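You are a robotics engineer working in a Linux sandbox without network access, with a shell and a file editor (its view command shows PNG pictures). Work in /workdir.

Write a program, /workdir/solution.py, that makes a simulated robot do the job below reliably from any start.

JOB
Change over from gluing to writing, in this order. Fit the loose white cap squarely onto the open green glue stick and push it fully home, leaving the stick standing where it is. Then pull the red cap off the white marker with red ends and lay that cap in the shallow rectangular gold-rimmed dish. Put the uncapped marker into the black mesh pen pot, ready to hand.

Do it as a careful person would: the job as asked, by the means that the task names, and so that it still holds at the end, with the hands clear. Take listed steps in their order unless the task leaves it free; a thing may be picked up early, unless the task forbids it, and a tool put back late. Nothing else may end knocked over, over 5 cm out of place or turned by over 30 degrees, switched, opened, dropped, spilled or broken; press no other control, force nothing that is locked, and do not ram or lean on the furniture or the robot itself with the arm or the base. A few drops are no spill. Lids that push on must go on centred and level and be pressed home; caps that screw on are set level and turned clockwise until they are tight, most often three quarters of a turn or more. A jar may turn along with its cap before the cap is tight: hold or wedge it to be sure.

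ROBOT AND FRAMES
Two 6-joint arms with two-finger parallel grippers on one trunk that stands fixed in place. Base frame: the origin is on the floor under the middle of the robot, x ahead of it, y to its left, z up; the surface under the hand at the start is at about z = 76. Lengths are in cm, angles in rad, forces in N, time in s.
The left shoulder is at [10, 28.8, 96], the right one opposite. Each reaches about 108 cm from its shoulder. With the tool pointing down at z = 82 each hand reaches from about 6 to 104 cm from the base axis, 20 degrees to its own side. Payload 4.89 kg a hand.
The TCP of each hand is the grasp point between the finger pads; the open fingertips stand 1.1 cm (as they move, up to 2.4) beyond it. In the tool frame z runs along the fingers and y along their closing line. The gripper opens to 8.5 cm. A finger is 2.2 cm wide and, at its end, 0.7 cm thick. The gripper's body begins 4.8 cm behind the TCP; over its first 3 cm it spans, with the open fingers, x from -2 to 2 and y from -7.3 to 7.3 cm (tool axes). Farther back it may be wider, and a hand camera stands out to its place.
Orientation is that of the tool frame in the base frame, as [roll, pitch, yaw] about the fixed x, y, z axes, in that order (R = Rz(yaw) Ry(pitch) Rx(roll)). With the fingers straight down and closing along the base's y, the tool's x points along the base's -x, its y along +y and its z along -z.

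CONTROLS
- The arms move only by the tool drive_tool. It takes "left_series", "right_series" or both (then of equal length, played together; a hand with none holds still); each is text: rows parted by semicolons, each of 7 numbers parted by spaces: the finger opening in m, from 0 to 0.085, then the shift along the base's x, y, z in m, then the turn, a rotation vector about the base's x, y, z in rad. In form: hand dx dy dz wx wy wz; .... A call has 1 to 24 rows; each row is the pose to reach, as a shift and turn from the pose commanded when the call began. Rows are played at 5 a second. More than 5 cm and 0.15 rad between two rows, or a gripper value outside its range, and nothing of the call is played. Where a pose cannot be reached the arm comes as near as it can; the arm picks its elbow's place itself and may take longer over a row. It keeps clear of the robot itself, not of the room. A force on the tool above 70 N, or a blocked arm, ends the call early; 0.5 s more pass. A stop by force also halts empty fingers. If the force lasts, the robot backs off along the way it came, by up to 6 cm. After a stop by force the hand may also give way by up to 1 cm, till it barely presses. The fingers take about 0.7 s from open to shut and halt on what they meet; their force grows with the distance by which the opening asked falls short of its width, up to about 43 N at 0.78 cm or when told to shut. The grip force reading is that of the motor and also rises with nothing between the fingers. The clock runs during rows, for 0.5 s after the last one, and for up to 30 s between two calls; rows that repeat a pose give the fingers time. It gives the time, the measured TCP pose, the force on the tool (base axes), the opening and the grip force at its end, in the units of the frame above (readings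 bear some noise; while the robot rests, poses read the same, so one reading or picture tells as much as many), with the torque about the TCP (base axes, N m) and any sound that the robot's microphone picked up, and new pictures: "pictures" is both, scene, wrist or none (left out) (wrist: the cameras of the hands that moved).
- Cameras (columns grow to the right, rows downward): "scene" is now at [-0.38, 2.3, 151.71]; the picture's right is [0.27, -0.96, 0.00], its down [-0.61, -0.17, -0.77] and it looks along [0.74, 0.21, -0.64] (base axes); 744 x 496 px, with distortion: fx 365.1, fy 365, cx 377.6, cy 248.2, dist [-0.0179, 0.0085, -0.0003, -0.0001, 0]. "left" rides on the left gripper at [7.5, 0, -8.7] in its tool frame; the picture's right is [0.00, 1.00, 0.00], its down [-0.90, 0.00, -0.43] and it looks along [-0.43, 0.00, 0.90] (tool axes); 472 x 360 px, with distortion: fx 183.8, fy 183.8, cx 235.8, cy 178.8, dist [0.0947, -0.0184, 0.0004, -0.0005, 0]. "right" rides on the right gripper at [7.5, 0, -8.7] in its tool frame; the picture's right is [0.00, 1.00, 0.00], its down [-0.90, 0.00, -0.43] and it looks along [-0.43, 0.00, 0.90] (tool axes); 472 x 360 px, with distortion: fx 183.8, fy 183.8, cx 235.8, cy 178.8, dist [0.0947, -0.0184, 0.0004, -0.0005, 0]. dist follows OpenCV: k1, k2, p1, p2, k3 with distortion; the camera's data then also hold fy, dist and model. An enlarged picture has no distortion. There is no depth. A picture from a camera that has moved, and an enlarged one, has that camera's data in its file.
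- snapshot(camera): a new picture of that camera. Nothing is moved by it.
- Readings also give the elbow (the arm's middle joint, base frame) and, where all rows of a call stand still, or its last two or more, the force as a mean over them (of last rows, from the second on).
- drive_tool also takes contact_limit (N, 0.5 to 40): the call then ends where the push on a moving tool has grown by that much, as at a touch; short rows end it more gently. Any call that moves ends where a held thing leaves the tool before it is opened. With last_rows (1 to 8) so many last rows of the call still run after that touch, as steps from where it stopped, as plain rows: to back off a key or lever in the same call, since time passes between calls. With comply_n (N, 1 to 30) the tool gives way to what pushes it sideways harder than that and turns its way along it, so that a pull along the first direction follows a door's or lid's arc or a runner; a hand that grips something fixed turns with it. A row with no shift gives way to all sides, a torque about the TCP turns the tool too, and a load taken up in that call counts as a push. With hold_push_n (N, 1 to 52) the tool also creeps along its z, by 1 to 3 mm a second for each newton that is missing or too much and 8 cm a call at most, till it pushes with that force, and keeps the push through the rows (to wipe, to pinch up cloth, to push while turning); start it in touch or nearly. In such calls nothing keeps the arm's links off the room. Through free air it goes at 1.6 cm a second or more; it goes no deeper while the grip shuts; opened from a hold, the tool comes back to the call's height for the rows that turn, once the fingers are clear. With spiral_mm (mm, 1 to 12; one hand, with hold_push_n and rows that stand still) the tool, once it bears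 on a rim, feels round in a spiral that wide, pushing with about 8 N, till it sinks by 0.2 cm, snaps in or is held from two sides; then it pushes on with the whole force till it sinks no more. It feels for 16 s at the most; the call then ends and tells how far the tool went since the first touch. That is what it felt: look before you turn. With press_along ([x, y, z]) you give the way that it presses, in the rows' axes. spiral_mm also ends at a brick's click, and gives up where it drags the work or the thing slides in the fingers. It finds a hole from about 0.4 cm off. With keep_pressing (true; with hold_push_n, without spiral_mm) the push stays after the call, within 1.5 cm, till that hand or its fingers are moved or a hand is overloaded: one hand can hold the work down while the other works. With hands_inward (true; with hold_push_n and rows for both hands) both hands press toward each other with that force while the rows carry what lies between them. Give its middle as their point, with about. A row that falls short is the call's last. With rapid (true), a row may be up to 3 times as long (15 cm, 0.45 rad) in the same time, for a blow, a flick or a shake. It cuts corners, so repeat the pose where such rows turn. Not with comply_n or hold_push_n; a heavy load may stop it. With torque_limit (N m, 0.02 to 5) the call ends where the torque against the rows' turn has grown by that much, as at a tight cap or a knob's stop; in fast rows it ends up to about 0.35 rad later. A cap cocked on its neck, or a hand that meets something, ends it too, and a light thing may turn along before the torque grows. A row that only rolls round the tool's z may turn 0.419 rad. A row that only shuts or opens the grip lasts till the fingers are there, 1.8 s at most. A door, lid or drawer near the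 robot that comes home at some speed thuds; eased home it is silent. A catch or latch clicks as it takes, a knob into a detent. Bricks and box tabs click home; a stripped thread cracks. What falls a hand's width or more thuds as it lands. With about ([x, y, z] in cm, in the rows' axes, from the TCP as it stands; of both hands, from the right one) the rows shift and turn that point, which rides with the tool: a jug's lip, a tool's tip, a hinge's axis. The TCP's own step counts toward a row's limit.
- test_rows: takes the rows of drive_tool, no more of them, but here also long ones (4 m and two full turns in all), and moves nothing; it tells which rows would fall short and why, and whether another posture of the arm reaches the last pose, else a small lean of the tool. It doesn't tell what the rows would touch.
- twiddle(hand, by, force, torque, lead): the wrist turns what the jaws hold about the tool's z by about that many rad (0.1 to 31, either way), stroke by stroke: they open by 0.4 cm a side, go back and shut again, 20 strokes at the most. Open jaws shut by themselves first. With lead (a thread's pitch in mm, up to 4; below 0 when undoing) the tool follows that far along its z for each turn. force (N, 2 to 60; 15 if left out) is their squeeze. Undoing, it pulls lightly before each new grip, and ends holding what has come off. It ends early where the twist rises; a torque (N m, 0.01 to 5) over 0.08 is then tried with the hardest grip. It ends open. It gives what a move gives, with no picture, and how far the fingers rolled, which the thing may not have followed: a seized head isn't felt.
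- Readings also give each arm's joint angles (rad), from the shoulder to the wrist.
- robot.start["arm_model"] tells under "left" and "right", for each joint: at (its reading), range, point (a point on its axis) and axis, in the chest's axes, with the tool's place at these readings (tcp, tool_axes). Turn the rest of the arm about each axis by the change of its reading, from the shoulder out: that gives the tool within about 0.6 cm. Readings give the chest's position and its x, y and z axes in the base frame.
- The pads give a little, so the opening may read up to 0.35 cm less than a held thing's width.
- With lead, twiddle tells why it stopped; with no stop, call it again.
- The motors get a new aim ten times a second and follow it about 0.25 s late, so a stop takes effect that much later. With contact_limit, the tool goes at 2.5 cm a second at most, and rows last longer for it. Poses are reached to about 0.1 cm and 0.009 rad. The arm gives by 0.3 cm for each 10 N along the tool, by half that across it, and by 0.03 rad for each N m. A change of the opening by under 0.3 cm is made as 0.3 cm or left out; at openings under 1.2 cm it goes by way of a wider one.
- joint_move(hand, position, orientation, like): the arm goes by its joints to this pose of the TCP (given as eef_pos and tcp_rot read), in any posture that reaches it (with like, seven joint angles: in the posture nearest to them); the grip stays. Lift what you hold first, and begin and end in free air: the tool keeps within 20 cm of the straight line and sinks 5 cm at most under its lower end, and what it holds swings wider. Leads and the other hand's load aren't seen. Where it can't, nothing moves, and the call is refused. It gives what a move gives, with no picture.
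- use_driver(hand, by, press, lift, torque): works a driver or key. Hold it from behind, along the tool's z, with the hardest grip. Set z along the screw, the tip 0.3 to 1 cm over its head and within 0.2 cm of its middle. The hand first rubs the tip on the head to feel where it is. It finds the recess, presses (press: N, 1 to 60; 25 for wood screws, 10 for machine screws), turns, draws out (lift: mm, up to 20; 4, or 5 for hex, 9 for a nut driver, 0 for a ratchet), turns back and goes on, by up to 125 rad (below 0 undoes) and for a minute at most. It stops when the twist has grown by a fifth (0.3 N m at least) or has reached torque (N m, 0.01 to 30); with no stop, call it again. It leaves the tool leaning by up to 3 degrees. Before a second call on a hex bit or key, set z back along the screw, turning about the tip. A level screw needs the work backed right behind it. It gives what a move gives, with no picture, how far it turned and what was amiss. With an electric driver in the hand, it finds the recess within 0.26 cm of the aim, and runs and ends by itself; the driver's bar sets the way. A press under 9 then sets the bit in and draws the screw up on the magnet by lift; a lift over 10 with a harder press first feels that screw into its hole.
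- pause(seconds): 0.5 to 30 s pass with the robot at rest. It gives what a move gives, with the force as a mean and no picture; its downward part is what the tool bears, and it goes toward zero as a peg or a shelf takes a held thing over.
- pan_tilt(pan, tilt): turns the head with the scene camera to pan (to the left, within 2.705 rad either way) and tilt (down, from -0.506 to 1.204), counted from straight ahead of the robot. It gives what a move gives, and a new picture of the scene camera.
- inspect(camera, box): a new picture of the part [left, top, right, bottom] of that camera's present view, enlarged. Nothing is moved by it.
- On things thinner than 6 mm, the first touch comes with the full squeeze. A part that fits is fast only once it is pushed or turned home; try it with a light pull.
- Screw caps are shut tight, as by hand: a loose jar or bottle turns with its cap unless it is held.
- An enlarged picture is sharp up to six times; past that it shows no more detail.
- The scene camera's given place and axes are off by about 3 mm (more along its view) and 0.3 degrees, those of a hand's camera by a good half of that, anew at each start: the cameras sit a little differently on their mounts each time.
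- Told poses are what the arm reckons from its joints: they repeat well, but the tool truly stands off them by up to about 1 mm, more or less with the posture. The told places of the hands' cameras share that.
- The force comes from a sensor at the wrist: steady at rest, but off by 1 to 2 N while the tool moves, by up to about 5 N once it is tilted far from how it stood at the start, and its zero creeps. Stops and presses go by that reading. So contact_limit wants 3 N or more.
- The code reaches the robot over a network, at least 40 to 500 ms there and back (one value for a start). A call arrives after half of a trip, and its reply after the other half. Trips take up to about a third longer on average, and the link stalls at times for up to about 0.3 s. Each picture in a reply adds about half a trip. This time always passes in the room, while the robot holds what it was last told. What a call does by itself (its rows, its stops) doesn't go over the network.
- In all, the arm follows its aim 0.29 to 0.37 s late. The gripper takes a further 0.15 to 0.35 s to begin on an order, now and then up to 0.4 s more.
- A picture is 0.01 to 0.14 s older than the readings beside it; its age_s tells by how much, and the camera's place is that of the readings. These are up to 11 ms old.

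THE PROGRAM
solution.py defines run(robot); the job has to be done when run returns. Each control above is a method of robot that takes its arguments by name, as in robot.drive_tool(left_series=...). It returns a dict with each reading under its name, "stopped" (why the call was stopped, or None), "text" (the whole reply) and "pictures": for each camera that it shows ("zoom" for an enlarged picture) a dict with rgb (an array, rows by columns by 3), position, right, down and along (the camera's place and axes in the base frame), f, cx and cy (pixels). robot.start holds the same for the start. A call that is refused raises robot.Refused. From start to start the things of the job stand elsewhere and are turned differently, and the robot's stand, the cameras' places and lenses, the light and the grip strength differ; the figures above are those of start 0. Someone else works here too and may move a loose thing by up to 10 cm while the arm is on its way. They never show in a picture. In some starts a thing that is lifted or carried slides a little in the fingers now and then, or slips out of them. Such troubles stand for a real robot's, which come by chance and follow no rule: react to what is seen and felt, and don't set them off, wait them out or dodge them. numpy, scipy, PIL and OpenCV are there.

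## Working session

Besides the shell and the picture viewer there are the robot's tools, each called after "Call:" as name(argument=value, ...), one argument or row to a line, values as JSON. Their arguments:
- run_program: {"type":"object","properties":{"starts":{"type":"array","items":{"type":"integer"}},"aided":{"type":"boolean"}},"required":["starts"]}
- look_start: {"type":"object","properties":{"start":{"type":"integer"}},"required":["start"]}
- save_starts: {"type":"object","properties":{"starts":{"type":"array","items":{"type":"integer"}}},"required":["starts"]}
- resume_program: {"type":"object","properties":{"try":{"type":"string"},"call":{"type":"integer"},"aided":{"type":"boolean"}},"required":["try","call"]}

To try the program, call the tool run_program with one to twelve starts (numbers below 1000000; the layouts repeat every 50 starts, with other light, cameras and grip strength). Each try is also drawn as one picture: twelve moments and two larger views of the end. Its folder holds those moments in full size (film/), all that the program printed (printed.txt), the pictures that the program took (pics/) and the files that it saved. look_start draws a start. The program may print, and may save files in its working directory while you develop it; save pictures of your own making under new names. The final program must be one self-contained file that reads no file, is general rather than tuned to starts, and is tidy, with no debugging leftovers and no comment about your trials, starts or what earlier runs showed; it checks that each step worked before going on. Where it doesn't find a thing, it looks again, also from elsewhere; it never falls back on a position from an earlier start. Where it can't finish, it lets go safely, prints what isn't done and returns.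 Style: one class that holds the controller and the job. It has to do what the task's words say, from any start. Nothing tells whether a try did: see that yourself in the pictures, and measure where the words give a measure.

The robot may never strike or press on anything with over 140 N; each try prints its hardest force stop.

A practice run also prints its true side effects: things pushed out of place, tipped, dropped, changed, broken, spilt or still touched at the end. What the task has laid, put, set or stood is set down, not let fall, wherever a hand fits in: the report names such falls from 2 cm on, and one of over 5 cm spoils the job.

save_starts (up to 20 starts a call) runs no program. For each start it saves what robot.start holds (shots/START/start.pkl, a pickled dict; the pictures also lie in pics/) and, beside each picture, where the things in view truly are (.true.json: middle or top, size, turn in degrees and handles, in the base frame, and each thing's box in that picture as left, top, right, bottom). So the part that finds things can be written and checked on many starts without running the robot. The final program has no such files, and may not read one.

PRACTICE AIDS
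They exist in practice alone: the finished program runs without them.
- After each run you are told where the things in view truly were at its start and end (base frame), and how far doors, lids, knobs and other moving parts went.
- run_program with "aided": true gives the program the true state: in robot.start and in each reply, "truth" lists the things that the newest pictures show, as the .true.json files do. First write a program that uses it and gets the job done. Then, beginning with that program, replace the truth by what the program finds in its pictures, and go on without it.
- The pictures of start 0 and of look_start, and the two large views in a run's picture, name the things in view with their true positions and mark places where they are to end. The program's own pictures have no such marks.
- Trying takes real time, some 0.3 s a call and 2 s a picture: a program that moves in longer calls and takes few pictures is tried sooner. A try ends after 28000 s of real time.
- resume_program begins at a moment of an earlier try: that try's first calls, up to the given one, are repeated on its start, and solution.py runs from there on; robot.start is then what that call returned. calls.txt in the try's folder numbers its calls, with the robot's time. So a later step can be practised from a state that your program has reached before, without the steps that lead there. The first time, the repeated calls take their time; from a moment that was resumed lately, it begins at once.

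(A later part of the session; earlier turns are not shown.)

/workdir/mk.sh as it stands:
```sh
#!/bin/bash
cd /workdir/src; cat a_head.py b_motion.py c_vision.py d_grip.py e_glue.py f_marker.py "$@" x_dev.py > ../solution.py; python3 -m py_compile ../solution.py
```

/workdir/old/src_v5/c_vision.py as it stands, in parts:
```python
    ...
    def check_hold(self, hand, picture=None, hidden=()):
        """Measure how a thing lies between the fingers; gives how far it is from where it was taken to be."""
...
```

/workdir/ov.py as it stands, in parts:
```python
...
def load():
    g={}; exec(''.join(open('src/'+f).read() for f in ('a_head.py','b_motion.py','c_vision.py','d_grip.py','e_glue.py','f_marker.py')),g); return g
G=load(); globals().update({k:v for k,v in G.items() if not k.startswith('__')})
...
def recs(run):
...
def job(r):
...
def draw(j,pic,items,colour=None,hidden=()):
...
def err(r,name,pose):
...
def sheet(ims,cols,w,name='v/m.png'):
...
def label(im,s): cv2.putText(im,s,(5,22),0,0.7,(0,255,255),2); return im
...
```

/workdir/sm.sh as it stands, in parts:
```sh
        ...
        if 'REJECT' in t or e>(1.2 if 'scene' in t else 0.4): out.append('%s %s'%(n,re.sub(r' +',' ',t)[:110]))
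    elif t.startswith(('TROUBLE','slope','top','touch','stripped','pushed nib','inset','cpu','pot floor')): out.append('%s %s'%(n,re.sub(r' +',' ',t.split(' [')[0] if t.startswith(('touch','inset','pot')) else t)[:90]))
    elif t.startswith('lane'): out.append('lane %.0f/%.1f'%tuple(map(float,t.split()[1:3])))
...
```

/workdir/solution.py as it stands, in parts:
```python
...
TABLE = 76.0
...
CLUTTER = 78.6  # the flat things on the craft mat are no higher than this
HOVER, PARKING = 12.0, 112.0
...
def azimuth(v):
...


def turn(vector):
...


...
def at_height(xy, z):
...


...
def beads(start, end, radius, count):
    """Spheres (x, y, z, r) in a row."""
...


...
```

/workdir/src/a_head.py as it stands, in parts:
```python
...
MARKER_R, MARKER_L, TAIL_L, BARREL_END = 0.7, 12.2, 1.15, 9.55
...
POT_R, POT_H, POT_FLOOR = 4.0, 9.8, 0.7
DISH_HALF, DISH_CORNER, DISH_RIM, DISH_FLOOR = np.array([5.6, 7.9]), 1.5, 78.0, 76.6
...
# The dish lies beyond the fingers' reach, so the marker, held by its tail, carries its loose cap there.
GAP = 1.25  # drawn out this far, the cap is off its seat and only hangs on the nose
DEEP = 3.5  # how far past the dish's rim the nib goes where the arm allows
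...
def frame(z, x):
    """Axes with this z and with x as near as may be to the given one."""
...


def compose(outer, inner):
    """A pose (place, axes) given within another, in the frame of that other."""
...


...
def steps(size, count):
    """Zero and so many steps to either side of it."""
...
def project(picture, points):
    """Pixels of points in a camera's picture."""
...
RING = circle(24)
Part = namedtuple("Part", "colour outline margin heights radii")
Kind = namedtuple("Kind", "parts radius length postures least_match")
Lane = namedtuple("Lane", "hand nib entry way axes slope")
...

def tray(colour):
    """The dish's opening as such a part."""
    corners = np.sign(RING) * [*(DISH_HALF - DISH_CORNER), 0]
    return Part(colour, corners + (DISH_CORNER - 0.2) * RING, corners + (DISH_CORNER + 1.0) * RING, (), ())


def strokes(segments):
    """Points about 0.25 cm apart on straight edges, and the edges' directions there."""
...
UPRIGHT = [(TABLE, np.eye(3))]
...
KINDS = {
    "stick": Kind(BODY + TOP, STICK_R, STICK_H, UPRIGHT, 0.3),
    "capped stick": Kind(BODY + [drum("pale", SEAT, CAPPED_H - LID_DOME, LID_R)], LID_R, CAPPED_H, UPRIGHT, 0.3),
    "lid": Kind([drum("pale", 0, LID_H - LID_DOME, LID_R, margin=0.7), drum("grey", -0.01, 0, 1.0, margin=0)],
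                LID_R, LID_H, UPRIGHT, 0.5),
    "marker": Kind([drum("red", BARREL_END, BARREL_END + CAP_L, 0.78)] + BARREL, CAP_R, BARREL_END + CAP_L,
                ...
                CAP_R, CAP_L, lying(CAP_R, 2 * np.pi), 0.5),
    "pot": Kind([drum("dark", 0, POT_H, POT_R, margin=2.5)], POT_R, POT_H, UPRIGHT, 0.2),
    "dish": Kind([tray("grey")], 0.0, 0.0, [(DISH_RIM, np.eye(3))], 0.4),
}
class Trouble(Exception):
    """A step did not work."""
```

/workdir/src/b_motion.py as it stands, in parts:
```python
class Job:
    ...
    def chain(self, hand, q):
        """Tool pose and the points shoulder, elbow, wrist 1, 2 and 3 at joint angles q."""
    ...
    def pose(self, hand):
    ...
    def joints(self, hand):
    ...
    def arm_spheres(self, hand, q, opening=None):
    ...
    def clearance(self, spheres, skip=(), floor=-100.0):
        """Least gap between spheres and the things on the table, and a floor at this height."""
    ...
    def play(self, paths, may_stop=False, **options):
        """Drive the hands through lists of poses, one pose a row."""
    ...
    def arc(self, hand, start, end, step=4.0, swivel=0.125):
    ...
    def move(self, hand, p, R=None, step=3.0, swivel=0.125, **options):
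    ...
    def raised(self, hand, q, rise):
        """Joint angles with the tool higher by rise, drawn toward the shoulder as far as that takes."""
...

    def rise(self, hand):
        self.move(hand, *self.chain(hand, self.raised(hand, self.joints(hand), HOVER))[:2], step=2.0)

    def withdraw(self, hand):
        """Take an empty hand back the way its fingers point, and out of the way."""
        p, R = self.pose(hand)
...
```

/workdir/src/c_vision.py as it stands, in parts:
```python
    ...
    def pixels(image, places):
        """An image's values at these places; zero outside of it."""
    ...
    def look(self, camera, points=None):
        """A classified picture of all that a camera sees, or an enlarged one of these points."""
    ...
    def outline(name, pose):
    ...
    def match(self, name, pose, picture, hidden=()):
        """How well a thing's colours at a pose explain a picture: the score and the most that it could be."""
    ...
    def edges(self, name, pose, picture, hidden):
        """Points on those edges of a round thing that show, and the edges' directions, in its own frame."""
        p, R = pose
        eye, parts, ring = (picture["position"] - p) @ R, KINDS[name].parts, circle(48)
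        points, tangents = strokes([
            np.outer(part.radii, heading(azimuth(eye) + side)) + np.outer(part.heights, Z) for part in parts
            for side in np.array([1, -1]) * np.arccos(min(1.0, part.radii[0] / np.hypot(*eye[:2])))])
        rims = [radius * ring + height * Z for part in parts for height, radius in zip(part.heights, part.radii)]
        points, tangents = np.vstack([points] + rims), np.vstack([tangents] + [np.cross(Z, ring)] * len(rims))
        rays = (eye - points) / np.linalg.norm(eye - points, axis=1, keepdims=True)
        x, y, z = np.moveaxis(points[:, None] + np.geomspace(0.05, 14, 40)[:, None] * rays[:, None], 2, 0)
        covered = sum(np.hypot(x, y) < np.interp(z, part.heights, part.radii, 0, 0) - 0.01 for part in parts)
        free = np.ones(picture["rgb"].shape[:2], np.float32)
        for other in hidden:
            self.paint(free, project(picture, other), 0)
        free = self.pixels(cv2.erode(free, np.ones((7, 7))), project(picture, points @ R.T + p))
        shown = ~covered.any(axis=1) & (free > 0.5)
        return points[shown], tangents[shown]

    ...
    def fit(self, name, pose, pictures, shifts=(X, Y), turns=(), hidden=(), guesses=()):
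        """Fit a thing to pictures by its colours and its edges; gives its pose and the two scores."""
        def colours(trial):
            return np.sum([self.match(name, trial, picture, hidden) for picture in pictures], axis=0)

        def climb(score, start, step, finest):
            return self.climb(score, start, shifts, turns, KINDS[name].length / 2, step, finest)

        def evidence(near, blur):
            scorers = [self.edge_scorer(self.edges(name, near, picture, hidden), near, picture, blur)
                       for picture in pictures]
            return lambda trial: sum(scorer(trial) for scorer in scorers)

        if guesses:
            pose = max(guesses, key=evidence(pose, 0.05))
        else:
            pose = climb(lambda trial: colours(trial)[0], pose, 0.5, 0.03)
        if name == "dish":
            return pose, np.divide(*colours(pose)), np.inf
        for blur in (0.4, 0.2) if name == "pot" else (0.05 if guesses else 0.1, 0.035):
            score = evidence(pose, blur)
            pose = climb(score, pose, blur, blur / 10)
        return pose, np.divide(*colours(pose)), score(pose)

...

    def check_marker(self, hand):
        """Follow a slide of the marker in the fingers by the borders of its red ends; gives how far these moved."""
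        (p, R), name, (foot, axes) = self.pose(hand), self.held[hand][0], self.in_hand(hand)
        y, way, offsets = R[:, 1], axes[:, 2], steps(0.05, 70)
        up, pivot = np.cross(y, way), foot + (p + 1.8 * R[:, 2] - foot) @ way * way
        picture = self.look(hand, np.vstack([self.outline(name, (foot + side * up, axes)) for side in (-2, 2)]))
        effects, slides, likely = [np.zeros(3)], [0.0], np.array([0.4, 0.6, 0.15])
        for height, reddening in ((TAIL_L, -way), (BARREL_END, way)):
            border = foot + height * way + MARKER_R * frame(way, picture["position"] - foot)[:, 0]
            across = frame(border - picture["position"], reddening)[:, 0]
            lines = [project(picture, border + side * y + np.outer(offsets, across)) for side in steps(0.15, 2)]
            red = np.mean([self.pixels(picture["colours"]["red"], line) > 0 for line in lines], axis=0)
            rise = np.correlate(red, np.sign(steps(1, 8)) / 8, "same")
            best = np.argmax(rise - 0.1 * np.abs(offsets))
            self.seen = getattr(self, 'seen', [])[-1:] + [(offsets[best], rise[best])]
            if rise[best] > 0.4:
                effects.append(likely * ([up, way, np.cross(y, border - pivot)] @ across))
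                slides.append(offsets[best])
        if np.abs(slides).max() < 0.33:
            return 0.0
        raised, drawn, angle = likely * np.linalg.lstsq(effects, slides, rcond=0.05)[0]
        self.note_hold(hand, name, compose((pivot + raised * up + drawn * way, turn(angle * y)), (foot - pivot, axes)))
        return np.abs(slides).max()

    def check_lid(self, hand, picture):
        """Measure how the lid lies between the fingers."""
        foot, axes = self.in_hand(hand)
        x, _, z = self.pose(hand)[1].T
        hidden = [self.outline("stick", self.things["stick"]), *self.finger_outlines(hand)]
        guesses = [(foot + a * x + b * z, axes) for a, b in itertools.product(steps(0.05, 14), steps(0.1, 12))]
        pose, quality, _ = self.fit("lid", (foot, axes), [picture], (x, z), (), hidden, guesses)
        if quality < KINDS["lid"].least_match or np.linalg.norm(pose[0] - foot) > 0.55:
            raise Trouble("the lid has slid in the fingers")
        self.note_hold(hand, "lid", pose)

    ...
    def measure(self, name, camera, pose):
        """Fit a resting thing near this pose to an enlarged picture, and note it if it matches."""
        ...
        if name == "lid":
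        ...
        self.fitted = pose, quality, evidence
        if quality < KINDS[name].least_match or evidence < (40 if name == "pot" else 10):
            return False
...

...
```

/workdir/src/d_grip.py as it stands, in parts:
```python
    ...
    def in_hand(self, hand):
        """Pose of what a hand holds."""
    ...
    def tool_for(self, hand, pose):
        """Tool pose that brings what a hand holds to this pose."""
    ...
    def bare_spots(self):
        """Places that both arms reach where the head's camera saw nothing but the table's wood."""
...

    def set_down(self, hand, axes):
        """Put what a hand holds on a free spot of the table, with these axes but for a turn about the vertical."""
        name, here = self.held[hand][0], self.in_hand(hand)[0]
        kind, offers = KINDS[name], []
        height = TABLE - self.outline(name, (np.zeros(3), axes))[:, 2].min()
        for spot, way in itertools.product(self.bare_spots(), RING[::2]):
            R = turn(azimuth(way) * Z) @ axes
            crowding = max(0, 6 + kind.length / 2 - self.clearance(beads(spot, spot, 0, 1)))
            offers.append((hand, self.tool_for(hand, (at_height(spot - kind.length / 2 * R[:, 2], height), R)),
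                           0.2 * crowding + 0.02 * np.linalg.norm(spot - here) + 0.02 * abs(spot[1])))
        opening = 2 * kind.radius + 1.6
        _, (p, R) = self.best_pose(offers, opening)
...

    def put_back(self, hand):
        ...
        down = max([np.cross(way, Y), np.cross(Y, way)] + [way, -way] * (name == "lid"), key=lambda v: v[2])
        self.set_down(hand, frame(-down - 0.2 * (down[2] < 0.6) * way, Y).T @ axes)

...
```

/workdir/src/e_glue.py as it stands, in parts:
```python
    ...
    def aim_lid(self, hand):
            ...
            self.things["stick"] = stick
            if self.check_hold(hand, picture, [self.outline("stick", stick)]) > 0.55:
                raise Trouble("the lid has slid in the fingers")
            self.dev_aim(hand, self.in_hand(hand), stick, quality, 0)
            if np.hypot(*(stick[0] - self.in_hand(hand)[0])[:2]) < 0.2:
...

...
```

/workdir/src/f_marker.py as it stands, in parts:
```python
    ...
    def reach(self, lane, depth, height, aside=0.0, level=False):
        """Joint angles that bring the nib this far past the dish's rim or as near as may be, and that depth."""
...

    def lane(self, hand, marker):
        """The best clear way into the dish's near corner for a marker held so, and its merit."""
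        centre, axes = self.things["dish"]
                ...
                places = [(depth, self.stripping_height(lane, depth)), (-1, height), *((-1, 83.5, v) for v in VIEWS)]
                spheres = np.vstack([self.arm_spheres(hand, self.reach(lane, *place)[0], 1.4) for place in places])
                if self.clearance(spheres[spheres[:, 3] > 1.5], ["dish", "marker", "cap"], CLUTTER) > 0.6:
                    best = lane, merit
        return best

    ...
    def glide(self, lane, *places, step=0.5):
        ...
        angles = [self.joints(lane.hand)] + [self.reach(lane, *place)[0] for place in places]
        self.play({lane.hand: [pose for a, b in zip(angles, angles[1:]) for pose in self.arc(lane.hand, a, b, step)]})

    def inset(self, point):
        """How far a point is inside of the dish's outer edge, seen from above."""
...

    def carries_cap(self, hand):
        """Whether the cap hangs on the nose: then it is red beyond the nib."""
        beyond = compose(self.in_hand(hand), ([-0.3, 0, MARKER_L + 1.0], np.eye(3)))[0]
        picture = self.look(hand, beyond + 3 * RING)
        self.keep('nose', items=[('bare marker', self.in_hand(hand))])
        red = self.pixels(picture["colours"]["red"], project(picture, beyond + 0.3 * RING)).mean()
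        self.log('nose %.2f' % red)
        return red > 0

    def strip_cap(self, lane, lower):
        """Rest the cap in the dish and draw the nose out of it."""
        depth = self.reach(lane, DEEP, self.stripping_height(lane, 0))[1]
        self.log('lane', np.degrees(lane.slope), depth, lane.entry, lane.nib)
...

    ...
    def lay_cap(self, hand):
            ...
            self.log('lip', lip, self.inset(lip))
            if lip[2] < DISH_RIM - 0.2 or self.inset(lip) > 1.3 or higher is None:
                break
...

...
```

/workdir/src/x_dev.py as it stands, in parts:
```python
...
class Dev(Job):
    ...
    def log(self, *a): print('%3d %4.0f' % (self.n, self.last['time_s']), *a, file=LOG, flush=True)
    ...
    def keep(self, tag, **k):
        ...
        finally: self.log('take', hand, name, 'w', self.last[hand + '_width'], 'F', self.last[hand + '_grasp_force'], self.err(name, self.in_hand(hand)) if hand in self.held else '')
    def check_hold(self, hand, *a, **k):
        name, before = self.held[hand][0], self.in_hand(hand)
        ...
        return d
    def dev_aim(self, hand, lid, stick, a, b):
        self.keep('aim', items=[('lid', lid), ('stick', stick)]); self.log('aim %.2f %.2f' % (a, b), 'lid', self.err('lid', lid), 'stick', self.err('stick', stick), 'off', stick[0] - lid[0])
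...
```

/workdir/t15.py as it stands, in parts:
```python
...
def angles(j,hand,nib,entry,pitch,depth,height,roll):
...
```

```bash
cd /workdir && python3 - <<'P'
import re
def sub(f,a,b):
    s=open('src/'+f).read(); assert s.count(a)==1,(f,a,s.count(a)); open('src/'+f,'w').write(s.replace(a,b))
sub('c_vision.py','''        pose, quality, _ = self.fit("lid", (foot, axes), [picture], (x, z), (), hidden, guesses)
        if quality < KINDS["lid"].least_match or np.linalg.norm(pose[0] - foot) > 0.55:''','''        pose, quality, evidence = self.fit("lid", (foot, axes), [picture], (x, z), (), hidden, guesses)
        if (quality < KINDS["lid"].least_match and evidence < 6) or np.linalg.norm(pose[0] - foot) > 0.55:''')
sub('e_glue.py','''            if self.check_hold(hand, picture, [self.outline("stick", stick)]) > 0.55:
                raise Trouble("the lid has slid in the fingers")
''','''            self.check_lid(hand, picture)
''')
s=open('src/f_marker.py').read()
s=re.sub(r'check_hold\((\w+)(, hidden=self.finger_outlines\(\w+\))?\)',r'check_marker(\1)',s); open('src/f_marker.py','w').write(s)
sub('a_head.py','GAP = 1.25','GAP = 1.12')
sub('a_head.py','Kind = namedtuple("Kind", "parts radius length postures least_match")','Kind = namedtuple("Kind", "parts radius length postures least_match least_evidence blurs", defaults=(10, (0.1, 0.035)))')
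sub('a_head.py','POT_R, POT_H, UPRIGHT, 0.2),','POT_R, POT_H, UPRIGHT, 0.2, 40, (0.4, 0.2)),')
sub('a_head.py','[(DISH_RIM, np.eye(3))], 0.4),','[(DISH_RIM, np.eye(3))], 0.4, 55, (0.25, 0.1)),')
sub('a_head.py','''def tray(colour):
    """The dish's opening as such a part."""
    corners = np.sign(RING) * [*(DISH_HALF - DISH_CORNER), 0]
    return Part(colour, corners + (DISH_CORNER - 0.2) * RING, corners + (DISH_CORNER + 1.0) * RING, (), ())
''','''def dish_rim(wider=0.0):
    """Points round the dish, in its own frame."""
    return np.sign(RING) * [*(DISH_HALF - DISH_CORNER), 0] + (DISH_CORNER + wider) * RING
''')
sub('a_head.py','Kind([tray("grey")], 0.0,','Kind([Part("grey", dish_rim(-0.2), dish_rim(1.0), (), ())], 0.0,')
sub('c_vision.py','''        if name == "dish":
            return pose, np.divide(*colours(pose)), np.inf
        for blur in (0.4, 0.2) if name == "pot" else (0.05 if guesses else 0.1, 0.035):''','''        for blur in KINDS[name].blurs:''')
sub('c_vision.py','''evidence < (40 if name == "pot" else 10):''','''evidence < KINDS[name].least_evidence:''')
sub('c_vision.py','''        """Points on those edges of a round thing that show, and the edges' directions, in its own frame."""
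        p, R = pose
''','''        """Points on those edges of a thing that show, and the edges' directions, in its own frame."""
        if name == "dish":
            return strokes(list(zip(dish_rim(), np.roll(dish_rim(), -1, axis=0))))
        p, R = pose
''')
P
cat > t31.py <<'E'
from ov import *
import glob
for f in sorted(glob.glob('runs/03[78]*/rec.pkl')):
    out=[]
    for r in recs(f.split('/')[1]):
        if r['tag']=='measure' and r['name']=='dish' and len(out)<5:
            j,pic=job(r); j.look=lambda *a: pic; ok=j.measure('dish',r['cam'],r['pose']); pose,q,s=j.fitted
            out.append('%s%s q%.2f s%.0f %s'%(r['cam'][0],'' if ok else '!',q,s,err(r,'dish',pose)[:2]))
    print(f.split('/')[1][2:],*out)
E
python3 t31.py; python3 t27.py | cut -c1-50 | tail -22
cat > t34.py <<'E'
from ov import *
import glob
ims=[]
for f in sorted(glob.glob('runs/03[78]*/rec.pkl')):
    for r in recs(f.split('/')[1]):
        if r['tag']=='nose':
            j,pic=job(r); hand=r['cam']; m=j.in_hand(hand); cap=compose(m,((BARREL_END+1.2)*Z,np.eye(3)))
            q=np.divide(*j.match('cap',cap,pic,[j.outline('bare marker',m)]))
            pts=np.array([[x,y,z] for x,y,z in itertools.product([0],(-.5,.5),(11.5,12,12.5,13))]+[[0,y,z] for y in(-.3,0,.3) for z in (13,13.5)])
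            up=frame(m[1][:,2],pic['position']-m[0]); red=j.pixels(pic['colours']['red'],project(pic,(pts+[0.4,0,0])@up.T+m[0]))
            print(r['run'],r['n'],'%.2f %.2f'%(q,np.mean(red>0)))
            ims.append(label(draw(j,pic,[('cap',cap)]),'%s %d %.2f'%(r['run'][9:],r['n'],q)))
sheet(ims,6,300)
E
python3 t34.py
```

```text
7_start0 s q0.76 s152 [ 0.01 -0.47] l q0.87 s157 [ 0.28 -0.06] l q0.69 s145 [ 0.39 -0.12]
7_start1 s q0.75 s151 [-0.54  1.21] l q0.80 s157 [0.01 0.1 ] s q0.75 s151 [-0.54  1.2 ] l q0.80 s157 [0.02 0.1 ] l q0.71 s137 [0.02 0.11]
7_start3 s q0.73 s152 [-0.92  0.12] l q0.84 s155 [-0.13 -0.2 ] r q0.68 s125 [ 0.22 -0.08]
8_start10 s q0.73 s153 [-0.81 -0.24] l q0.76 s159 [ 0.27 -0.17] l q0.68 s138 [ 0.28 -0.2 ] l q0.61 s149 [ 0.2  -0.21] l q0.61 s151 [ 0.21 -0.2 ]
8_start2 s q0.77 s156 [ 0.25 -0.02] l q0.81 s159 [-0.01 -0.09] s q0.77 s156 [ 0.25 -0.03] l q0.80 s159 [ 0.05 -0.09] s q0.77 s156 [ 0.25 -0.02]
8_start4 s q0.75 s154 [ 0.62 -0.31] l q0.81 s154 [0.06 0.16] l q0.71 s141 [0.15 0.17] l q0.67 s147 [0.03 0.11]
8_start5 s q0.78 s142 [ 1.37 -0.  ] l q0.80 s145 [-0.21  0.05] r q0.82 s131 [ 0.13 -0.14] r q0.68 s146 [ 0.11 -0.13]
8_start6 s! q0.48 s20 [-13.48   9.83] l! q0.53 s0 [-12.31  10.49] l! q0.63 s-14 [-17.03  10.38] l! q0.59 s-3 [-16.28   6.59] l! q0.52 s-18 [-21.36   7.73]
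8_start7 s q0.76 s147 [-1.12  0.25] l q0.85 s155 [0.05 0.24] s q0.75 s147 [-1.12  0.24] l q0.85 s155 [0.02 0.23] l q0.69 s120 [0.04 0.18]
8_start8 s q0.83 s137 [-0.65 -0.15] l q0.83 s155 [ 0.19 -0.04] r q0.70 s146 [ 0.09 -0.12]
8_start9
036/3 19 ok [-0.17  0.05] q0.97 s10| ok 0.2 q0.97 
036/3 21 ok [-0.02  0.06] q0.96 s14| ok 0.1 q0.96 
037/0 19 ok [-0.03 -0.01] q0.92 s11| ok 0.1 q0.92 
037/0 21 ok [-0.17  0.02] q0.89 s8| ok 0.2 q0.89 s
037/1 19 -- [0.26 2.16] q-0.06 s3| -- 2.2 q-0.06 s
037/1 21 -- [0.42 1.97] q-0.06 s2| -- 2.0 q-0.05 s
037/3 19 ok [-0.11  0.07] q0.96 s10| ok 0.1 q0.96 
037/3 21 ok [-0.06  0.09] q0.97 s13| ok 0.1 q0.97 
038/10 19 ok [-0.04  0.07] q0.89 s9| ok 0.1 q0.89 
038/10 21 ok [-0.    0.09] q0.91 s10| ok 0.1 q0.91
038/2 28 ok [ 0.04 -0.01] q0.95 s12| ok 0.1 q0.95 
038/4 20 ok [0.04 0.13] q0.91 s14| -- 0.1 q0.91 s1
038/5 19 ok [-0.11  0.05] q0.94 s12| ok 0.1 q0.94 
038/5 21 ok [-0.03  0.03] q0.96 s12| ok 0.0 q0.96 
038/6 19 ok [-0.27  0.1 ] q0.95 s12| -- 0.3 q0.95 
038/7 20 ok [0.11 0.13] q0.88 s15| ok 0.2 q0.88 s1
038/8 20 ok [-0.1   0.11] q0.92 s13| -- 0.2 q0.92 
038/9 20 ok [0.12 0.09] q0.69 s12| ok 0.2 q0.68 s1
038/9 22 -- [ 0.44 -0.52] q0.45 s9| -- 0.7 q0.45 s
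038/9 24 -- [ 0.75 -1.13] q0.26 s8| ok 3.3 q0.59 s
038/9 26 -- [ 1.86 -3.18] q0.39 s4| -- 3.7 q0.39 s
038/9 28 -- [ 3.45 -6.15] q0.67 s4| -- 4.4 q0.40 s
037_start0 82 0.01 0.64
037_start0 87 -0.88 0.00
037_start0 88 -0.89 0.00
037_start1 127 -0.19 0.21
037_start1 131 -0.87 0.00
037_start1 132 -0.87 0.00
037_start3 81 -0.15 0.21
037_start3 86 -0.92 0.14
037_start3 87 -0.92 0.14
038_start10 81 -0.27 0.21
038_start10 87 -0.79 0.00
038_start2 165 -0.24 0.36
038_start2 171 -0.85 0.07
038_start4 78 -0.06 0.50
038_start4 85 -0.91 0.07
038_start5 79 -0.17 0.29
038_start5 86 -0.91 0.00
038_start6 76 -0.52 0.21
038_start6 83 -0.78 0.00
038_start6 135 -0.82 0.00
038_start6 148 -0.82 0.00
038_start6 161 -0.86 0.00
038_start6 174 -0.84 0.00
038_start7 109 -0.39 0.21
038_start7 116 -0.72 0.07
038_start7 123 -0.83 0.07
038_start7 135 -0.60 0.14
038_start7 142 -0.80 0.07
038_start7 154 -0.85 0.00
038_start7 184 -0.89 0.00
038_start8 76 -0.94 0.00
```

View /workdir/v/m.png

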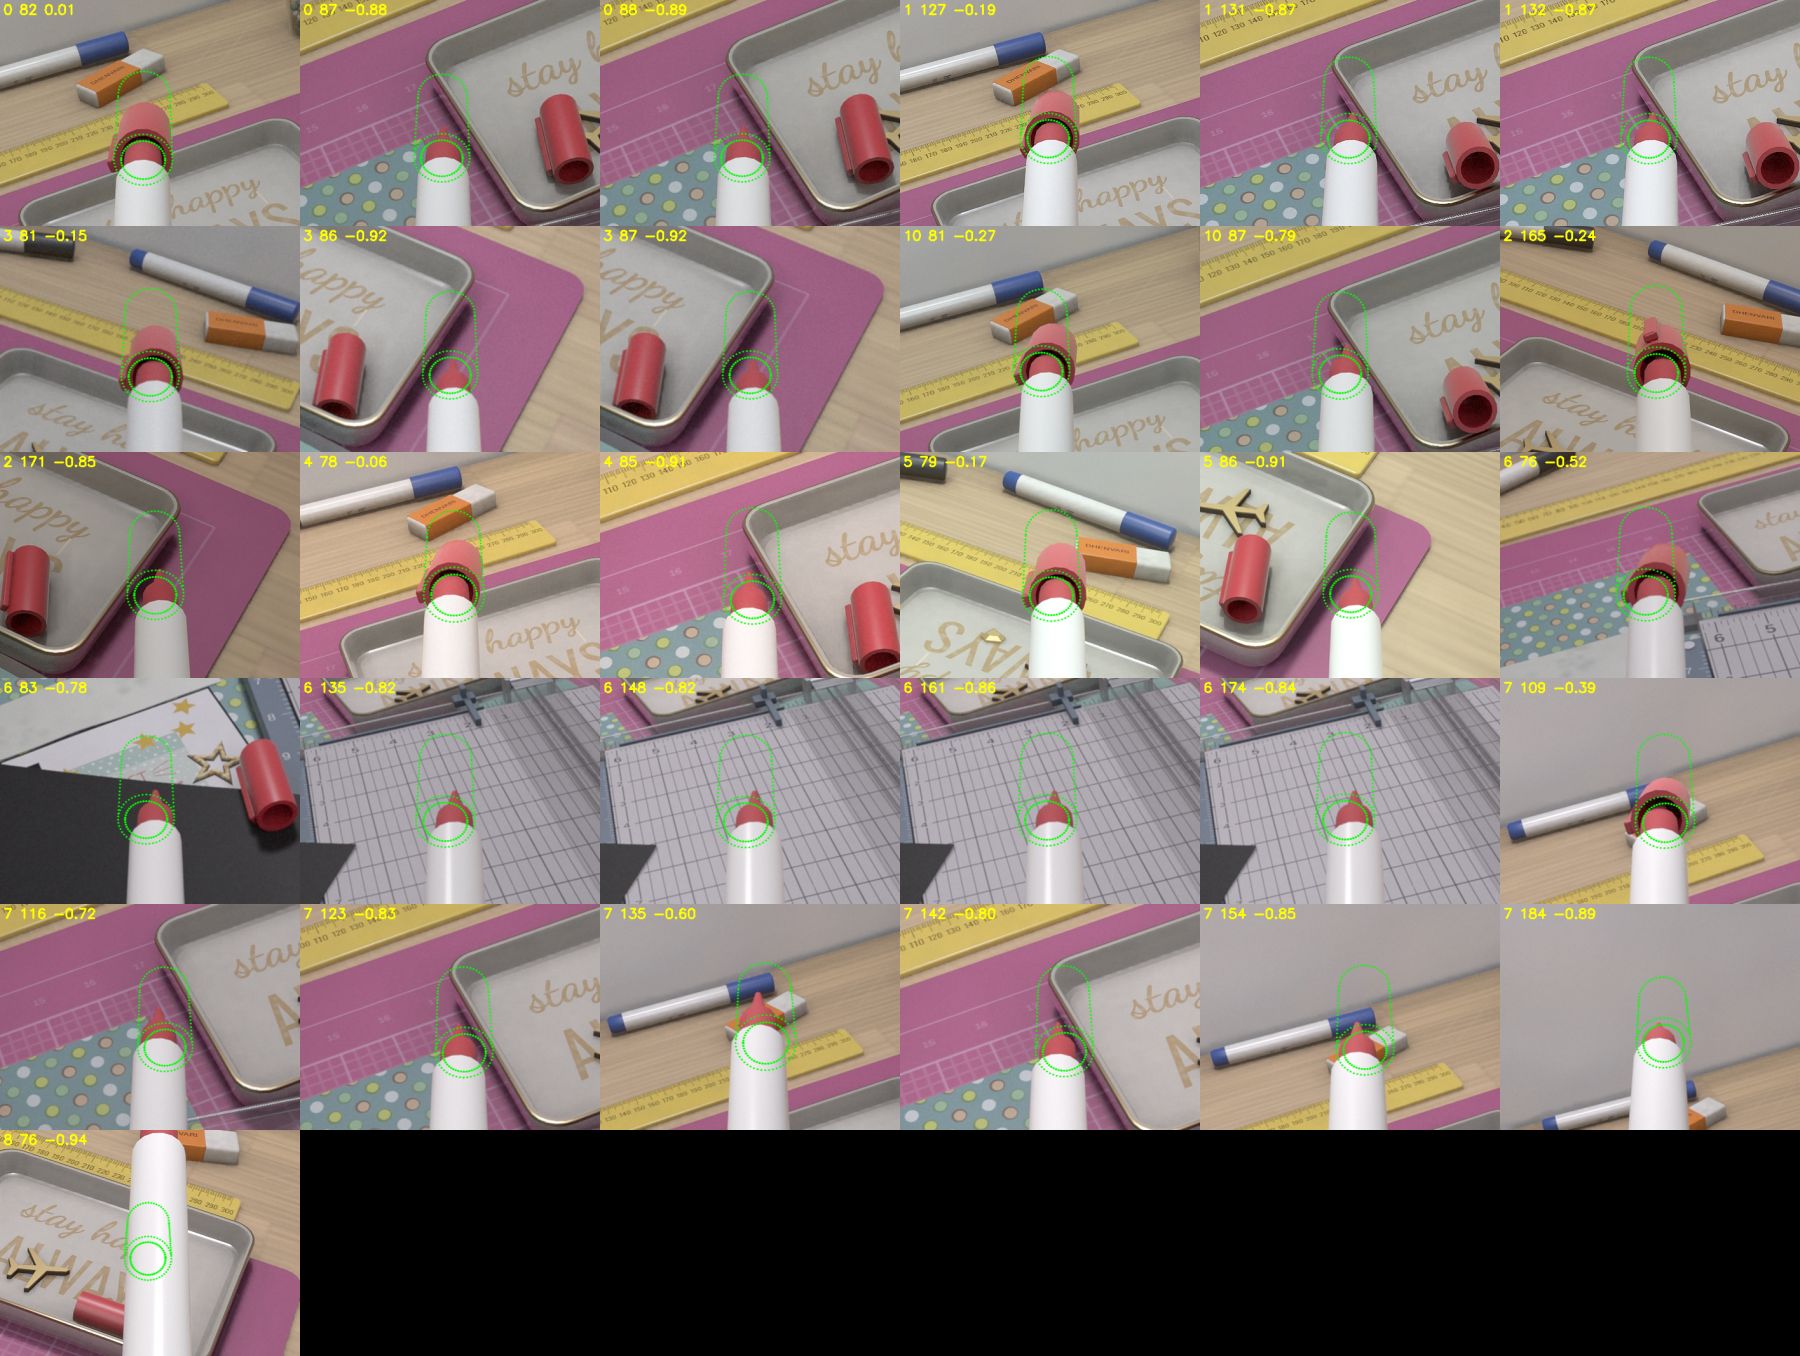

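```bash
cd /workdir && python3 - <<'P'
def sub(f,a,b):
    s=open('src/'+f).read(); assert s.count(a)==1,(f,a,s.count(a)); open('src/'+f,'w').write(s.replace(a,b))
s=open('src/f_marker.py').read()
a=s.index('    def carries_cap(');b=s.index('    def strip_cap(')
s=s[:a]+'''    def carries_cap(self, hand):
        """Whether the cap hangs on the nose: then far more red shows round the nib than the nose has."""
        nib = self.nib(self.in_hand(hand))
        picture = self.look(hand, nib + 3 * RING)
        self.keep('nose', items=[('bare marker', self.in_hand(hand))])
        square = np.array(list(itertools.product(steps(0.1, 14), steps(0.1, 10), [0])))
        points = nib + square @ frame(nib - picture["position"], Z).T
        area = 0.01 * np.sum(self.pixels(picture["colours"]["red"], project(picture, points)) > 0)
        self.log('nose %.2f' % area)
        return area > 1.4

'''+s[b:]
open('src/f_marker.py','w').write(s)
P
cat > t34.py <<'E'
from ov import *
import glob
for f in sorted(glob.glob('runs/%s*/rec.pkl'%sys.argv[1])):
    out=[]
    for r in recs(f.split('/')[1]):
        if r['tag']=='nose':
            j,pic=job(r); j.look=lambda *a: pic; j.keep=lambda *a,**k:0; j.log=lambda s: out.append('%d:%s'%(r['n'],s[5:])); j.carries_cap(r['cam'])
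    print(f,*out)
E
python3 t34.py 03[78]
```

```text
runs/037_start0/rec.pkl 82:2.52 87:0.73 88:0.74
runs/037_start1/rec.pkl 127:2.18 131:0.68 132:0.70
runs/037_start3/rec.pkl 81:2.49 86:0.69 87:0.70
runs/038_start10/rec.pkl 81:2.15 87:0.72
runs/038_start2/rec.pkl 165:2.22 171:0.85
runs/038_start4/rec.pkl 78:2.15 85:0.81
runs/038_start5/rec.pkl 79:2.46 86:0.74
runs/038_start6/rec.pkl 76:2.18 83:0.70 135:0.60 148:0.59 161:0.59 174:0.61
runs/038_start7/rec.pkl 109:2.00 116:0.72 123:0.74 135:0.61 142:0.75 154:0.59 184:0.33
runs/038_start8/rec.pkl 76:0.00
runs/038_start9/rec.pkl
```

```bash
cd /workdir && python3 - <<'P'
def sub(f,a,b):
    s=open('src/'+f).read(); assert s.count(a)==1,(f,a,s.count(a)); open('src/'+f,'w').write(s.replace(a,b))
sub('f_marker.py','''        self.play({lane.hand: [pose for a, b in zip(angles, angles[1:]) for pose in self.arc(lane.hand, a, b, step)]})
''','''        passed = [q for a, b in zip(angles, angles[1:]) for q in np.linspace(a, b, 6)[1:]]
        self.log('glide room %.1f' % self.lane_room(lane, passed)) if self.lane_room(lane, passed) < 0.6 else 0
        if self.lane_room(lane, passed) < -0.3:
            raise Trouble("the %s arm has no room at the dish" % lane.hand)
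        self.play({lane.hand: [pose for a, b in zip(angles, angles[1:]) for pose in self.arc(lane.hand, a, b, step)]})
''')
sub('f_marker.py','''                spheres = np.vstack([self.arm_spheres(hand, self.reach(lane, *place)[0], 1.4) for place in places])
                if self.clearance(spheres[spheres[:, 3] > 1.5], ["dish", "marker", "cap"], CLUTTER) > 0.6:
''','''                if self.lane_room(lane, [self.reach(lane, *place)[0] for place in places]) > 0.6:
''')
sub('f_marker.py','''    def lane(self, hand, marker):
''','''    def lane_room(self, lane, angles):
        """The arm's least clearance at these joint angles, not counting the fingertips and the marker."""
        spheres = np.vstack([self.arm_spheres(lane.hand, q, 1.4) for q in angles])
        return self.clearance(spheres[spheres[:, 3] > 1.5], ["dish", "marker"], CLUTTER)

    def lane(self, hand, marker):
''')
sub('f_marker.py','''            if lip[2] < DISH_RIM - 0.2 or self.inset(lip) > 1.3 or higher is None:''','''            if lip[2] < DISH_RIM - 0.2 or not -1.0 < self.inset(lip) < 1.3 or higher is None:''')
sub('b_motion.py','''

    def rise(self, hand):
        self.move(hand, *self.chain(hand, self.raised(hand, self.joints(hand), HOVER))[:2], step=2.0)
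''','''
    def rise(self, hand):
        if self.pose(hand)[0][2] < PARKING - HOVER:
            self.move(hand, *self.chain(hand, self.raised(hand, self.joints(hand), HOVER))[:2], step=2.0)
''')
sub('d_grip.py','''    def set_down(self, hand, axes):
        """Put what a hand holds on a free spot of the table, with these axes but for a turn about the vertical."""
        name, here = self.held[hand][0], self.in_hand(hand)[0]
        kind, offers = KINDS[name], []
        height = TABLE - self.outline(name, (np.zeros(3), axes))[:, 2].min()
        for spot, way in itertools.product(self.bare_spots(), RING[::2]):
            R = turn(azimuth(way) * Z) @ axes
            crowding = max(0, 6 + kind.length / 2 - self.clearance(beads(spot, spot, 0, 1)))
            offers.append((hand, self.tool_for(hand, (at_height(spot - kind.length / 2 * R[:, 2], height), R)),
                           0.2 * crowding + 0.02 * np.linalg.norm(spot - here) + 0.02 * abs(spot[1])))
''','''    def set_down(self, hand, *postures):
        """Put what a hand holds on a free spot, with the first of these axes that has room, turned as suits."""
        name, here = self.held[hand][0], self.in_hand(hand)[0]
        kind, offers = KINDS[name], []
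        for (rank, axes), spot, way in itertools.product(enumerate(postures), self.bare_spots(), RING[::2]):
            R = turn(azimuth(way) * Z) @ axes
            height = TABLE - self.outline(name, (np.zeros(3), R))[:, 2].min()
            crowding = max(0, 6 + kind.length / 2 - self.clearance(beads(spot, spot, 0, 1)))
            offers.append((hand, self.tool_for(hand, (at_height(spot - kind.length / 2 * R[:, 2], height), R)),
                           3 * rank + 0.2 * crowding + 0.02 * np.linalg.norm(spot - here) + 0.02 * abs(spot[1])))
''')
sub('d_grip.py','''        self.set_down(hand, frame(-down - 0.2 * (down[2] < 0.6) * way, Y).T @ axes)''','''        slopes = (0.0, 0.2) if down[2] > 0.6 else (0.2, 0.35, 0.6)
        self.set_down(hand, *[frame(-down - slope * way, Y).T @ axes for slope in slopes])''')
s=open('src/x_dev.py').read()
a=s.index('    def check_hold(');b=s.index('    def dev_aim(')
s=s[:a]+'''    def check_marker(self, hand):
        name, before = self.held[hand][0], self.in_hand(hand)
        d = Job.check_marker(self, hand); p, R = self.held[hand][1]
        self.log('hold', hand, name, 'moved %.2f q %.2f' % (d, min(s[1] for s in self.seen)), '(%.2f %.2f)' % tuple(s[0] for s in self.seen), p, 'ang %.1f' % np.degrees(np.arctan2(R[0, 2], R[2, 2])), 'err', self.err(name, self.in_hand(hand)))
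        self.keep('hold', hand=hand, name=name, before=before, items=[(name, self.in_hand(hand))], hidden=())
        return d
    def check_lid(self, hand, picture):
        before = self.in_hand(hand)
        try: Job.check_lid(self, hand, picture)
        finally:
            self.log('hold', hand, 'lid', 'moved %.2f q %.2f s %.0f' % (np.linalg.norm(self.fitted[0][0] - before[0]), *self.fitted[1:]), 'err', self.err('lid', self.fitted[0]))
            self.keep('hold', hand=hand, name='lid', before=before, items=[('lid', self.fitted[0])])
'''+s[b:]
open('src/x_dev.py','w').write(s)
P
sed -i "s/('TROUBLE','slope',/('TROUBLE','glide','slope',/" sm.sh; ./mk.sh g_run.py; grep -n check_hold solution.py
```

```text
(no output)
```

Call:
run_program(
  starts=[2,6,7,8,9,12,13,14],
  aided=true,
)

```text
start 2: the program ran to its end; ended at 205 s after 107 calls; force stops 0; side effects: none; picture: runs/039_start2/film.png
truly, at the start (base frame, cm): glue stick middle [60.5, 27.7, 80.1], turned 177.0 degrees; red marker middle [65.1, 14.1, 76.8], turned 0.0 degrees; gold-rimmed dish middle [120.8, 5.7, 77.1], turned -90.0 degrees; pen pot middle [72.3, -37.8, 80.9], turned 153.0 degrees; glue stick cap middle [67.0, 32.0, 77.3], turned -90.0 degrees; red marker cap middle [65.2, 19.4, 76.8], turned 0.0 degrees
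truly, at the end (base frame, cm): glue stick middle [60.6, 27.7, 80.1], turned 177.0 degrees; red marker middle [72.4, -37.9, 81.5], turned -2.0 degrees; gold-rimmed dish middle [120.8, 5.7, 77.1], turned -90.0 degrees; pen pot middle [72.3, -37.8, 80.9], turned 153.0 degrees
truly, parts that move: swing-out ruler turns from 0 (shut) to 90 (open) degrees: 0 at the start, 0 to 0 on the way, 0 at the end; trimmer rail turns from 0 (shut) to 100 (open) degrees: -0 at the start, -0 to -0 on the way, -0 at the end; width stop slides from 0 (shut) to 90 (open) mm: 0 at the start, 0 to 0 on the way, 0 at the end
Done.

start 6: the program ran to its end; ended at 194 s after 104 calls; force stops 0; side effects: none; picture: runs/039_start6/film.png
truly, at the start (base frame, cm): glue stick middle [74.8, -9.4, 80.1], turned -61.0 degrees; red marker middle [70.1, 4.1, 76.8], turned 0.0 degrees; gold-rimmed dish middle [125.8, -4.3, 77.1], turned -90.0 degrees; pen pot middle [60.3, -16.4, 80.9], turned -142.0 degrees; glue stick cap middle [72.0, 22.0, 77.3], turned -90.0 degrees; red marker cap middle [70.2, 9.4, 76.8], turned 0.0 degrees
truly, at the end (base frame, cm): glue stick middle [74.9, -9.4, 80.1], turned -62.0 degrees; red marker middle [60.3, -16.6, 81.5], turned -131.0 degrees; gold-rimmed dish middle [125.8, -4.3, 77.1], turned -90.0 degrees; pen pot middle [60.3, -16.4, 80.9], turned -142.0 degrees
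truly, parts that move: swing-out ruler turns from 0 (shut) to 90 (open) degrees: 0 at the start, 0 to 0 on the way, 0 at the end; trimmer rail turns from 0 (shut) to 100 (open) degrees: -0 at the start, -0 to -0 on the way, -0 at the end; tape runner cover turns from 0 (shut) to 105 (open) degrees: -0 at the start, -0 to -0 on the way, -0 at the end; width stop slides from 0 (shut) to 90 (open) mm: 0 at the start, 0 to 0 on the way, 0 at the end
Done.

start 7: the program ran to its end; ended at 269 s after 109 calls; force stops 0; side effects: none; picture: runs/039_start7/film.png
truly, at the start (base frame, cm): glue stick middle [71.2, 23.8, 80.1], turned -31.0 degrees; red marker middle [65.1, 14.1, 76.8], turned 0.0 degrees; gold-rimmed dish middle [120.8, 5.7, 77.1], turned -90.0 degrees; pen pot middle [87.8, -14.5, 80.9], turned 107.0 degrees; glue stick cap middle [67.0, 32.0, 77.3], turned -90.0 degrees; red marker cap middle [65.2, 19.4, 76.8], turned 0.0 degrees
truly, at the end (base frame, cm): glue stick middle [71.3, 23.8, 80.1], turned -33.0 degrees; red marker middle [86.5, -13.9, 82.1], turned -3.0 degrees; gold-rimmed dish middle [120.8, 5.7, 77.1], turned -90.0 degrees; pen pot middle [87.8, -14.5, 80.9], turned 107.0 degrees
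truly, parts that move: swing-out ruler turns from 0 (shut) to 90 (open) degrees: 0 at the start, 0 to 0 on the way, 0 at the end; trimmer rail turns from 0 (shut) to 100 (open) degrees: -0 at the start, -0 to -0 on the way, -0 at the end; tape runner cover turns from 0 (shut) to 105 (open) degrees: -0 at the start, -0 to -0 on the way, -0 at the end; width stop slides from 0 (shut) to 90 (open) mm: 0 at the start, 0 to 0 on the way, 0 at the end
Done.

start 8: the program ran to its end; ended at 207 s after 107 calls; force stops 0; side effects: none; picture: runs/039_start8/film.png
truly, at the start (base frame, cm): glue stick middle [61.7, 17.7, 80.1], turned 31.0 degrees; red marker middle [65.1, 4.1, 76.8], turned 0.0 degrees; gold-rimmed dish middle [125.5, -5.4, 77.1], turned -90.0 degrees; pen pot middle [76.7, -25.5, 80.9], turned 156.0 degrees; red marker cap middle [65.2, 9.4, 76.8], turned 0.0 degrees; glue stick cap middle [67.0, 22.0, 77.3], turned -90.0 degrees
truly, at the end (base frame, cm): glue stick middle [61.8, 17.7, 80.1], turned 32.0 degrees; red marker middle [77.3, -24.1, 82.1], turned -116.0 degrees; gold-rimmed dish middle [125.5, -5.4, 77.1], turned -90.0 degrees; pen pot middle [76.7, -25.5, 80.9], turned 157.0 degrees
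truly, parts that move: swing-out ruler turns from 0 (shut) to 90 (open) degrees: 0 at the start, 0 to 0 on the way, 0 at the end; trimmer rail turns from 0 (shut) to 100 (open) degrees: -0 at the start, -0 to -0 on the way, -0 at the end; tape runner cover turns from 0 (shut) to 105 (open) degrees: -0 at the start, -0 to -0 on the way, -0 at the end; width stop slides from 0 (shut) to 90 (open) mm: 0 at the start, 0 to 0 on the way, 0 at the end; blue ink pad lid turns from 0 (shut) to 150 (open) degrees: -0 at the start, -0 to -0 on the way, -0 at the end
Done.

start 9: the program ran to its end; ended at 263 s after 116 calls; force stops 0; side effects: none; picture: runs/039_start9/film.png
truly, at the start (base frame, cm): glue stick middle [71.9, 29.7, 80.1], turned 17.0 degrees; red marker middle [65.1, 14.1, 76.8], turned 0.0 degrees; gold-rimmed dish middle [120.8, 5.7, 77.1], turned -90.0 degrees; pen pot middle [71.1, -42.7, 80.9], turned 115.0 degrees; glue stick cap middle [67.0, 32.0, 77.3], turned -90.0 degrees; red marker cap middle [65.2, 19.4, 76.8], turned 0.0 degrees
truly, at the end (base frame, cm): glue stick middle [71.9, 29.7, 80.1], turned 19.0 degrees; red marker middle [70.8, -42.3, 82.5], turned -85.0 degrees; gold-rimmed dish middle [120.8, 5.7, 77.1], turned -90.0 degrees; pen pot middle [71.1, -42.7, 80.9], turned 115.0 degrees
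truly, parts that move: swing-out ruler turns from 0 (shut) to 90 (open) degrees: 0 at the start, 0 to 0 on the way, 0 at the end; trimmer rail turns from 0 (shut) to 100 (open) degrees: -0 at the start, -0 to -0 on the way, -0 at the end; width stop slides from 0 (shut) to 90 (open) mm: 0 at the start, 0 to 0 on the way, 0 at the end
Done.

start 12: the program ran to its end; ended at 237 s after 120 calls; force stops 0; side effects: none; picture: runs/039_start12/film.png
truly, at the start (base frame, cm): glue stick middle [70.7, 29.7, 80.1], turned -164.0 degrees; red marker middle [70.1, 4.1, 76.8], turned 0.0 degrees; gold-rimmed dish middle [125.8, -4.3, 77.1], turned -90.0 degrees; pen pot middle [76.3, -32.1, 80.9], turned 16.0 degrees; glue stick cap middle [72.0, 22.0, 77.3], turned -90.0 degrees
truly, at the end (base frame, cm): glue stick middle [70.7, 29.7, 80.1], turned -167.0 degrees; red marker middle [75.9, -33.7, 82.2], turned -155.0 degrees; gold-rimmed dish middle [126.1, -4.3, 77.1], turned -89.0 degrees; pen pot middle [76.3, -32.1, 80.9], turned 16.0 degrees
truly, parts that move: swing-out ruler turns from 0 (shut) to 90 (open) degrees: 0 at the start, 0 to 0 on the way, 0 at the end; trimmer rail turns from 0 (shut) to 100 (open) degrees: -0 at the start, -0 to -0 on the way, -0 at the end; tape runner cover turns from 0 (shut) to 105 (open) degrees: -0 at the start, -0 to -0 on the way, -0 at the end; width stop slides from 0 (shut) to 90 (open) mm: 0 at the start, 0 to 0 on the way, 0 at the end
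Done.

start 13: the program ran to its end; ended at 456 s after 232 calls; force stops 0; side effects: none; picture: runs/039_start13/film.png
truly, at the start (base frame, cm): glue stick middle [70.1, 33.1, 80.1], turned -44.0 degrees; red marker middle [70.1, 4.1, 76.8], turned 0.0 degrees; gold-rimmed dish middle [125.8, -4.3, 77.1], turned -90.0 degrees; pen pot middle [72.2, -34.6, 80.9], turned 90.0 degrees; glue stick cap middle [72.0, 22.0, 77.3], turned -90.0 degrees
truly, at the end (base frame, cm): glue stick middle [70.2, 33.1, 80.1], turned -44.0 degrees; red marker middle [73.5, -34.9, 81.5], turned 74.0 degrees; gold-rimmed dish middle [125.8, -4.3, 77.1], turned -90.0 degrees; pen pot middle [73.6, -34.7, 80.9], turned 85.0 degrees
truly, parts that move: swing-out ruler turns from 0 (shut) to 90 (open) degrees: 0 at the start, 0 to 0 on the way, 0 at the end; trimmer rail turns from 0 (shut) to 100 (open) degrees: -0 at the start, -0 to -0 on the way, -0 at the end; tape runner cover turns from 0 (shut) to 105 (open) degrees: -0 at the start, -0 to -0 on the way, -0 at the end; width stop slides from 0 (shut) to 90 (open) mm: 0 at the start, 0 to 0 on the way, 0 at the end
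Trouble: the marker is not in the pot
Trouble: the fingers did not get the bare marker
Trouble: the bare marker slipped out of the fingers
Trouble: the bare marker slipped out of the fingers
Done.

start 14: the program ran to its end; ended at 223 s after 116 calls; force stops 0; side effects: none; picture: runs/039_start14/film.png
truly, at the start (base frame, cm): glue stick middle [59.5, 7.9, 80.1], turned 2.0 degrees; red marker middle [70.1, 14.1, 76.8], turned 0.0 degrees; gold-rimmed dish middle [125.8, 5.7, 77.1], turned -90.0 degrees; pen pot middle [76.7, -13.2, 80.9], turned -31.0 degrees; glue stick cap middle [72.0, 32.0, 77.3], turned -90.0 degrees; red marker cap middle [70.2, 19.4, 76.8], turned 0.0 degrees
truly, at the end (base frame, cm): glue stick middle [59.5, 7.9, 80.1], turned 2.0 degrees; red marker middle [76.9, -13.1, 81.5], turned 94.0 degrees; gold-rimmed dish middle [125.8, 5.7, 77.1], turned -90.0 degrees; pen pot middle [76.7, -13.2, 80.9], turned -31.0 degrees
truly, parts that move: swing-out ruler turns from 0 (shut) to 90 (open) degrees: 0 at the start, 0 to 0 on the way, 0 at the end; trimmer rail turns from 0 (shut) to 100 (open) degrees: -0 at the start, -0 to -0 on the way, -0 at the end; width stop slides from 0 (shut) to 90 (open) mm: 0 at the start, 0 to 0 on the way, 0 at the end
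Trouble: the bare marker slipped out of the fingers
Done.
```

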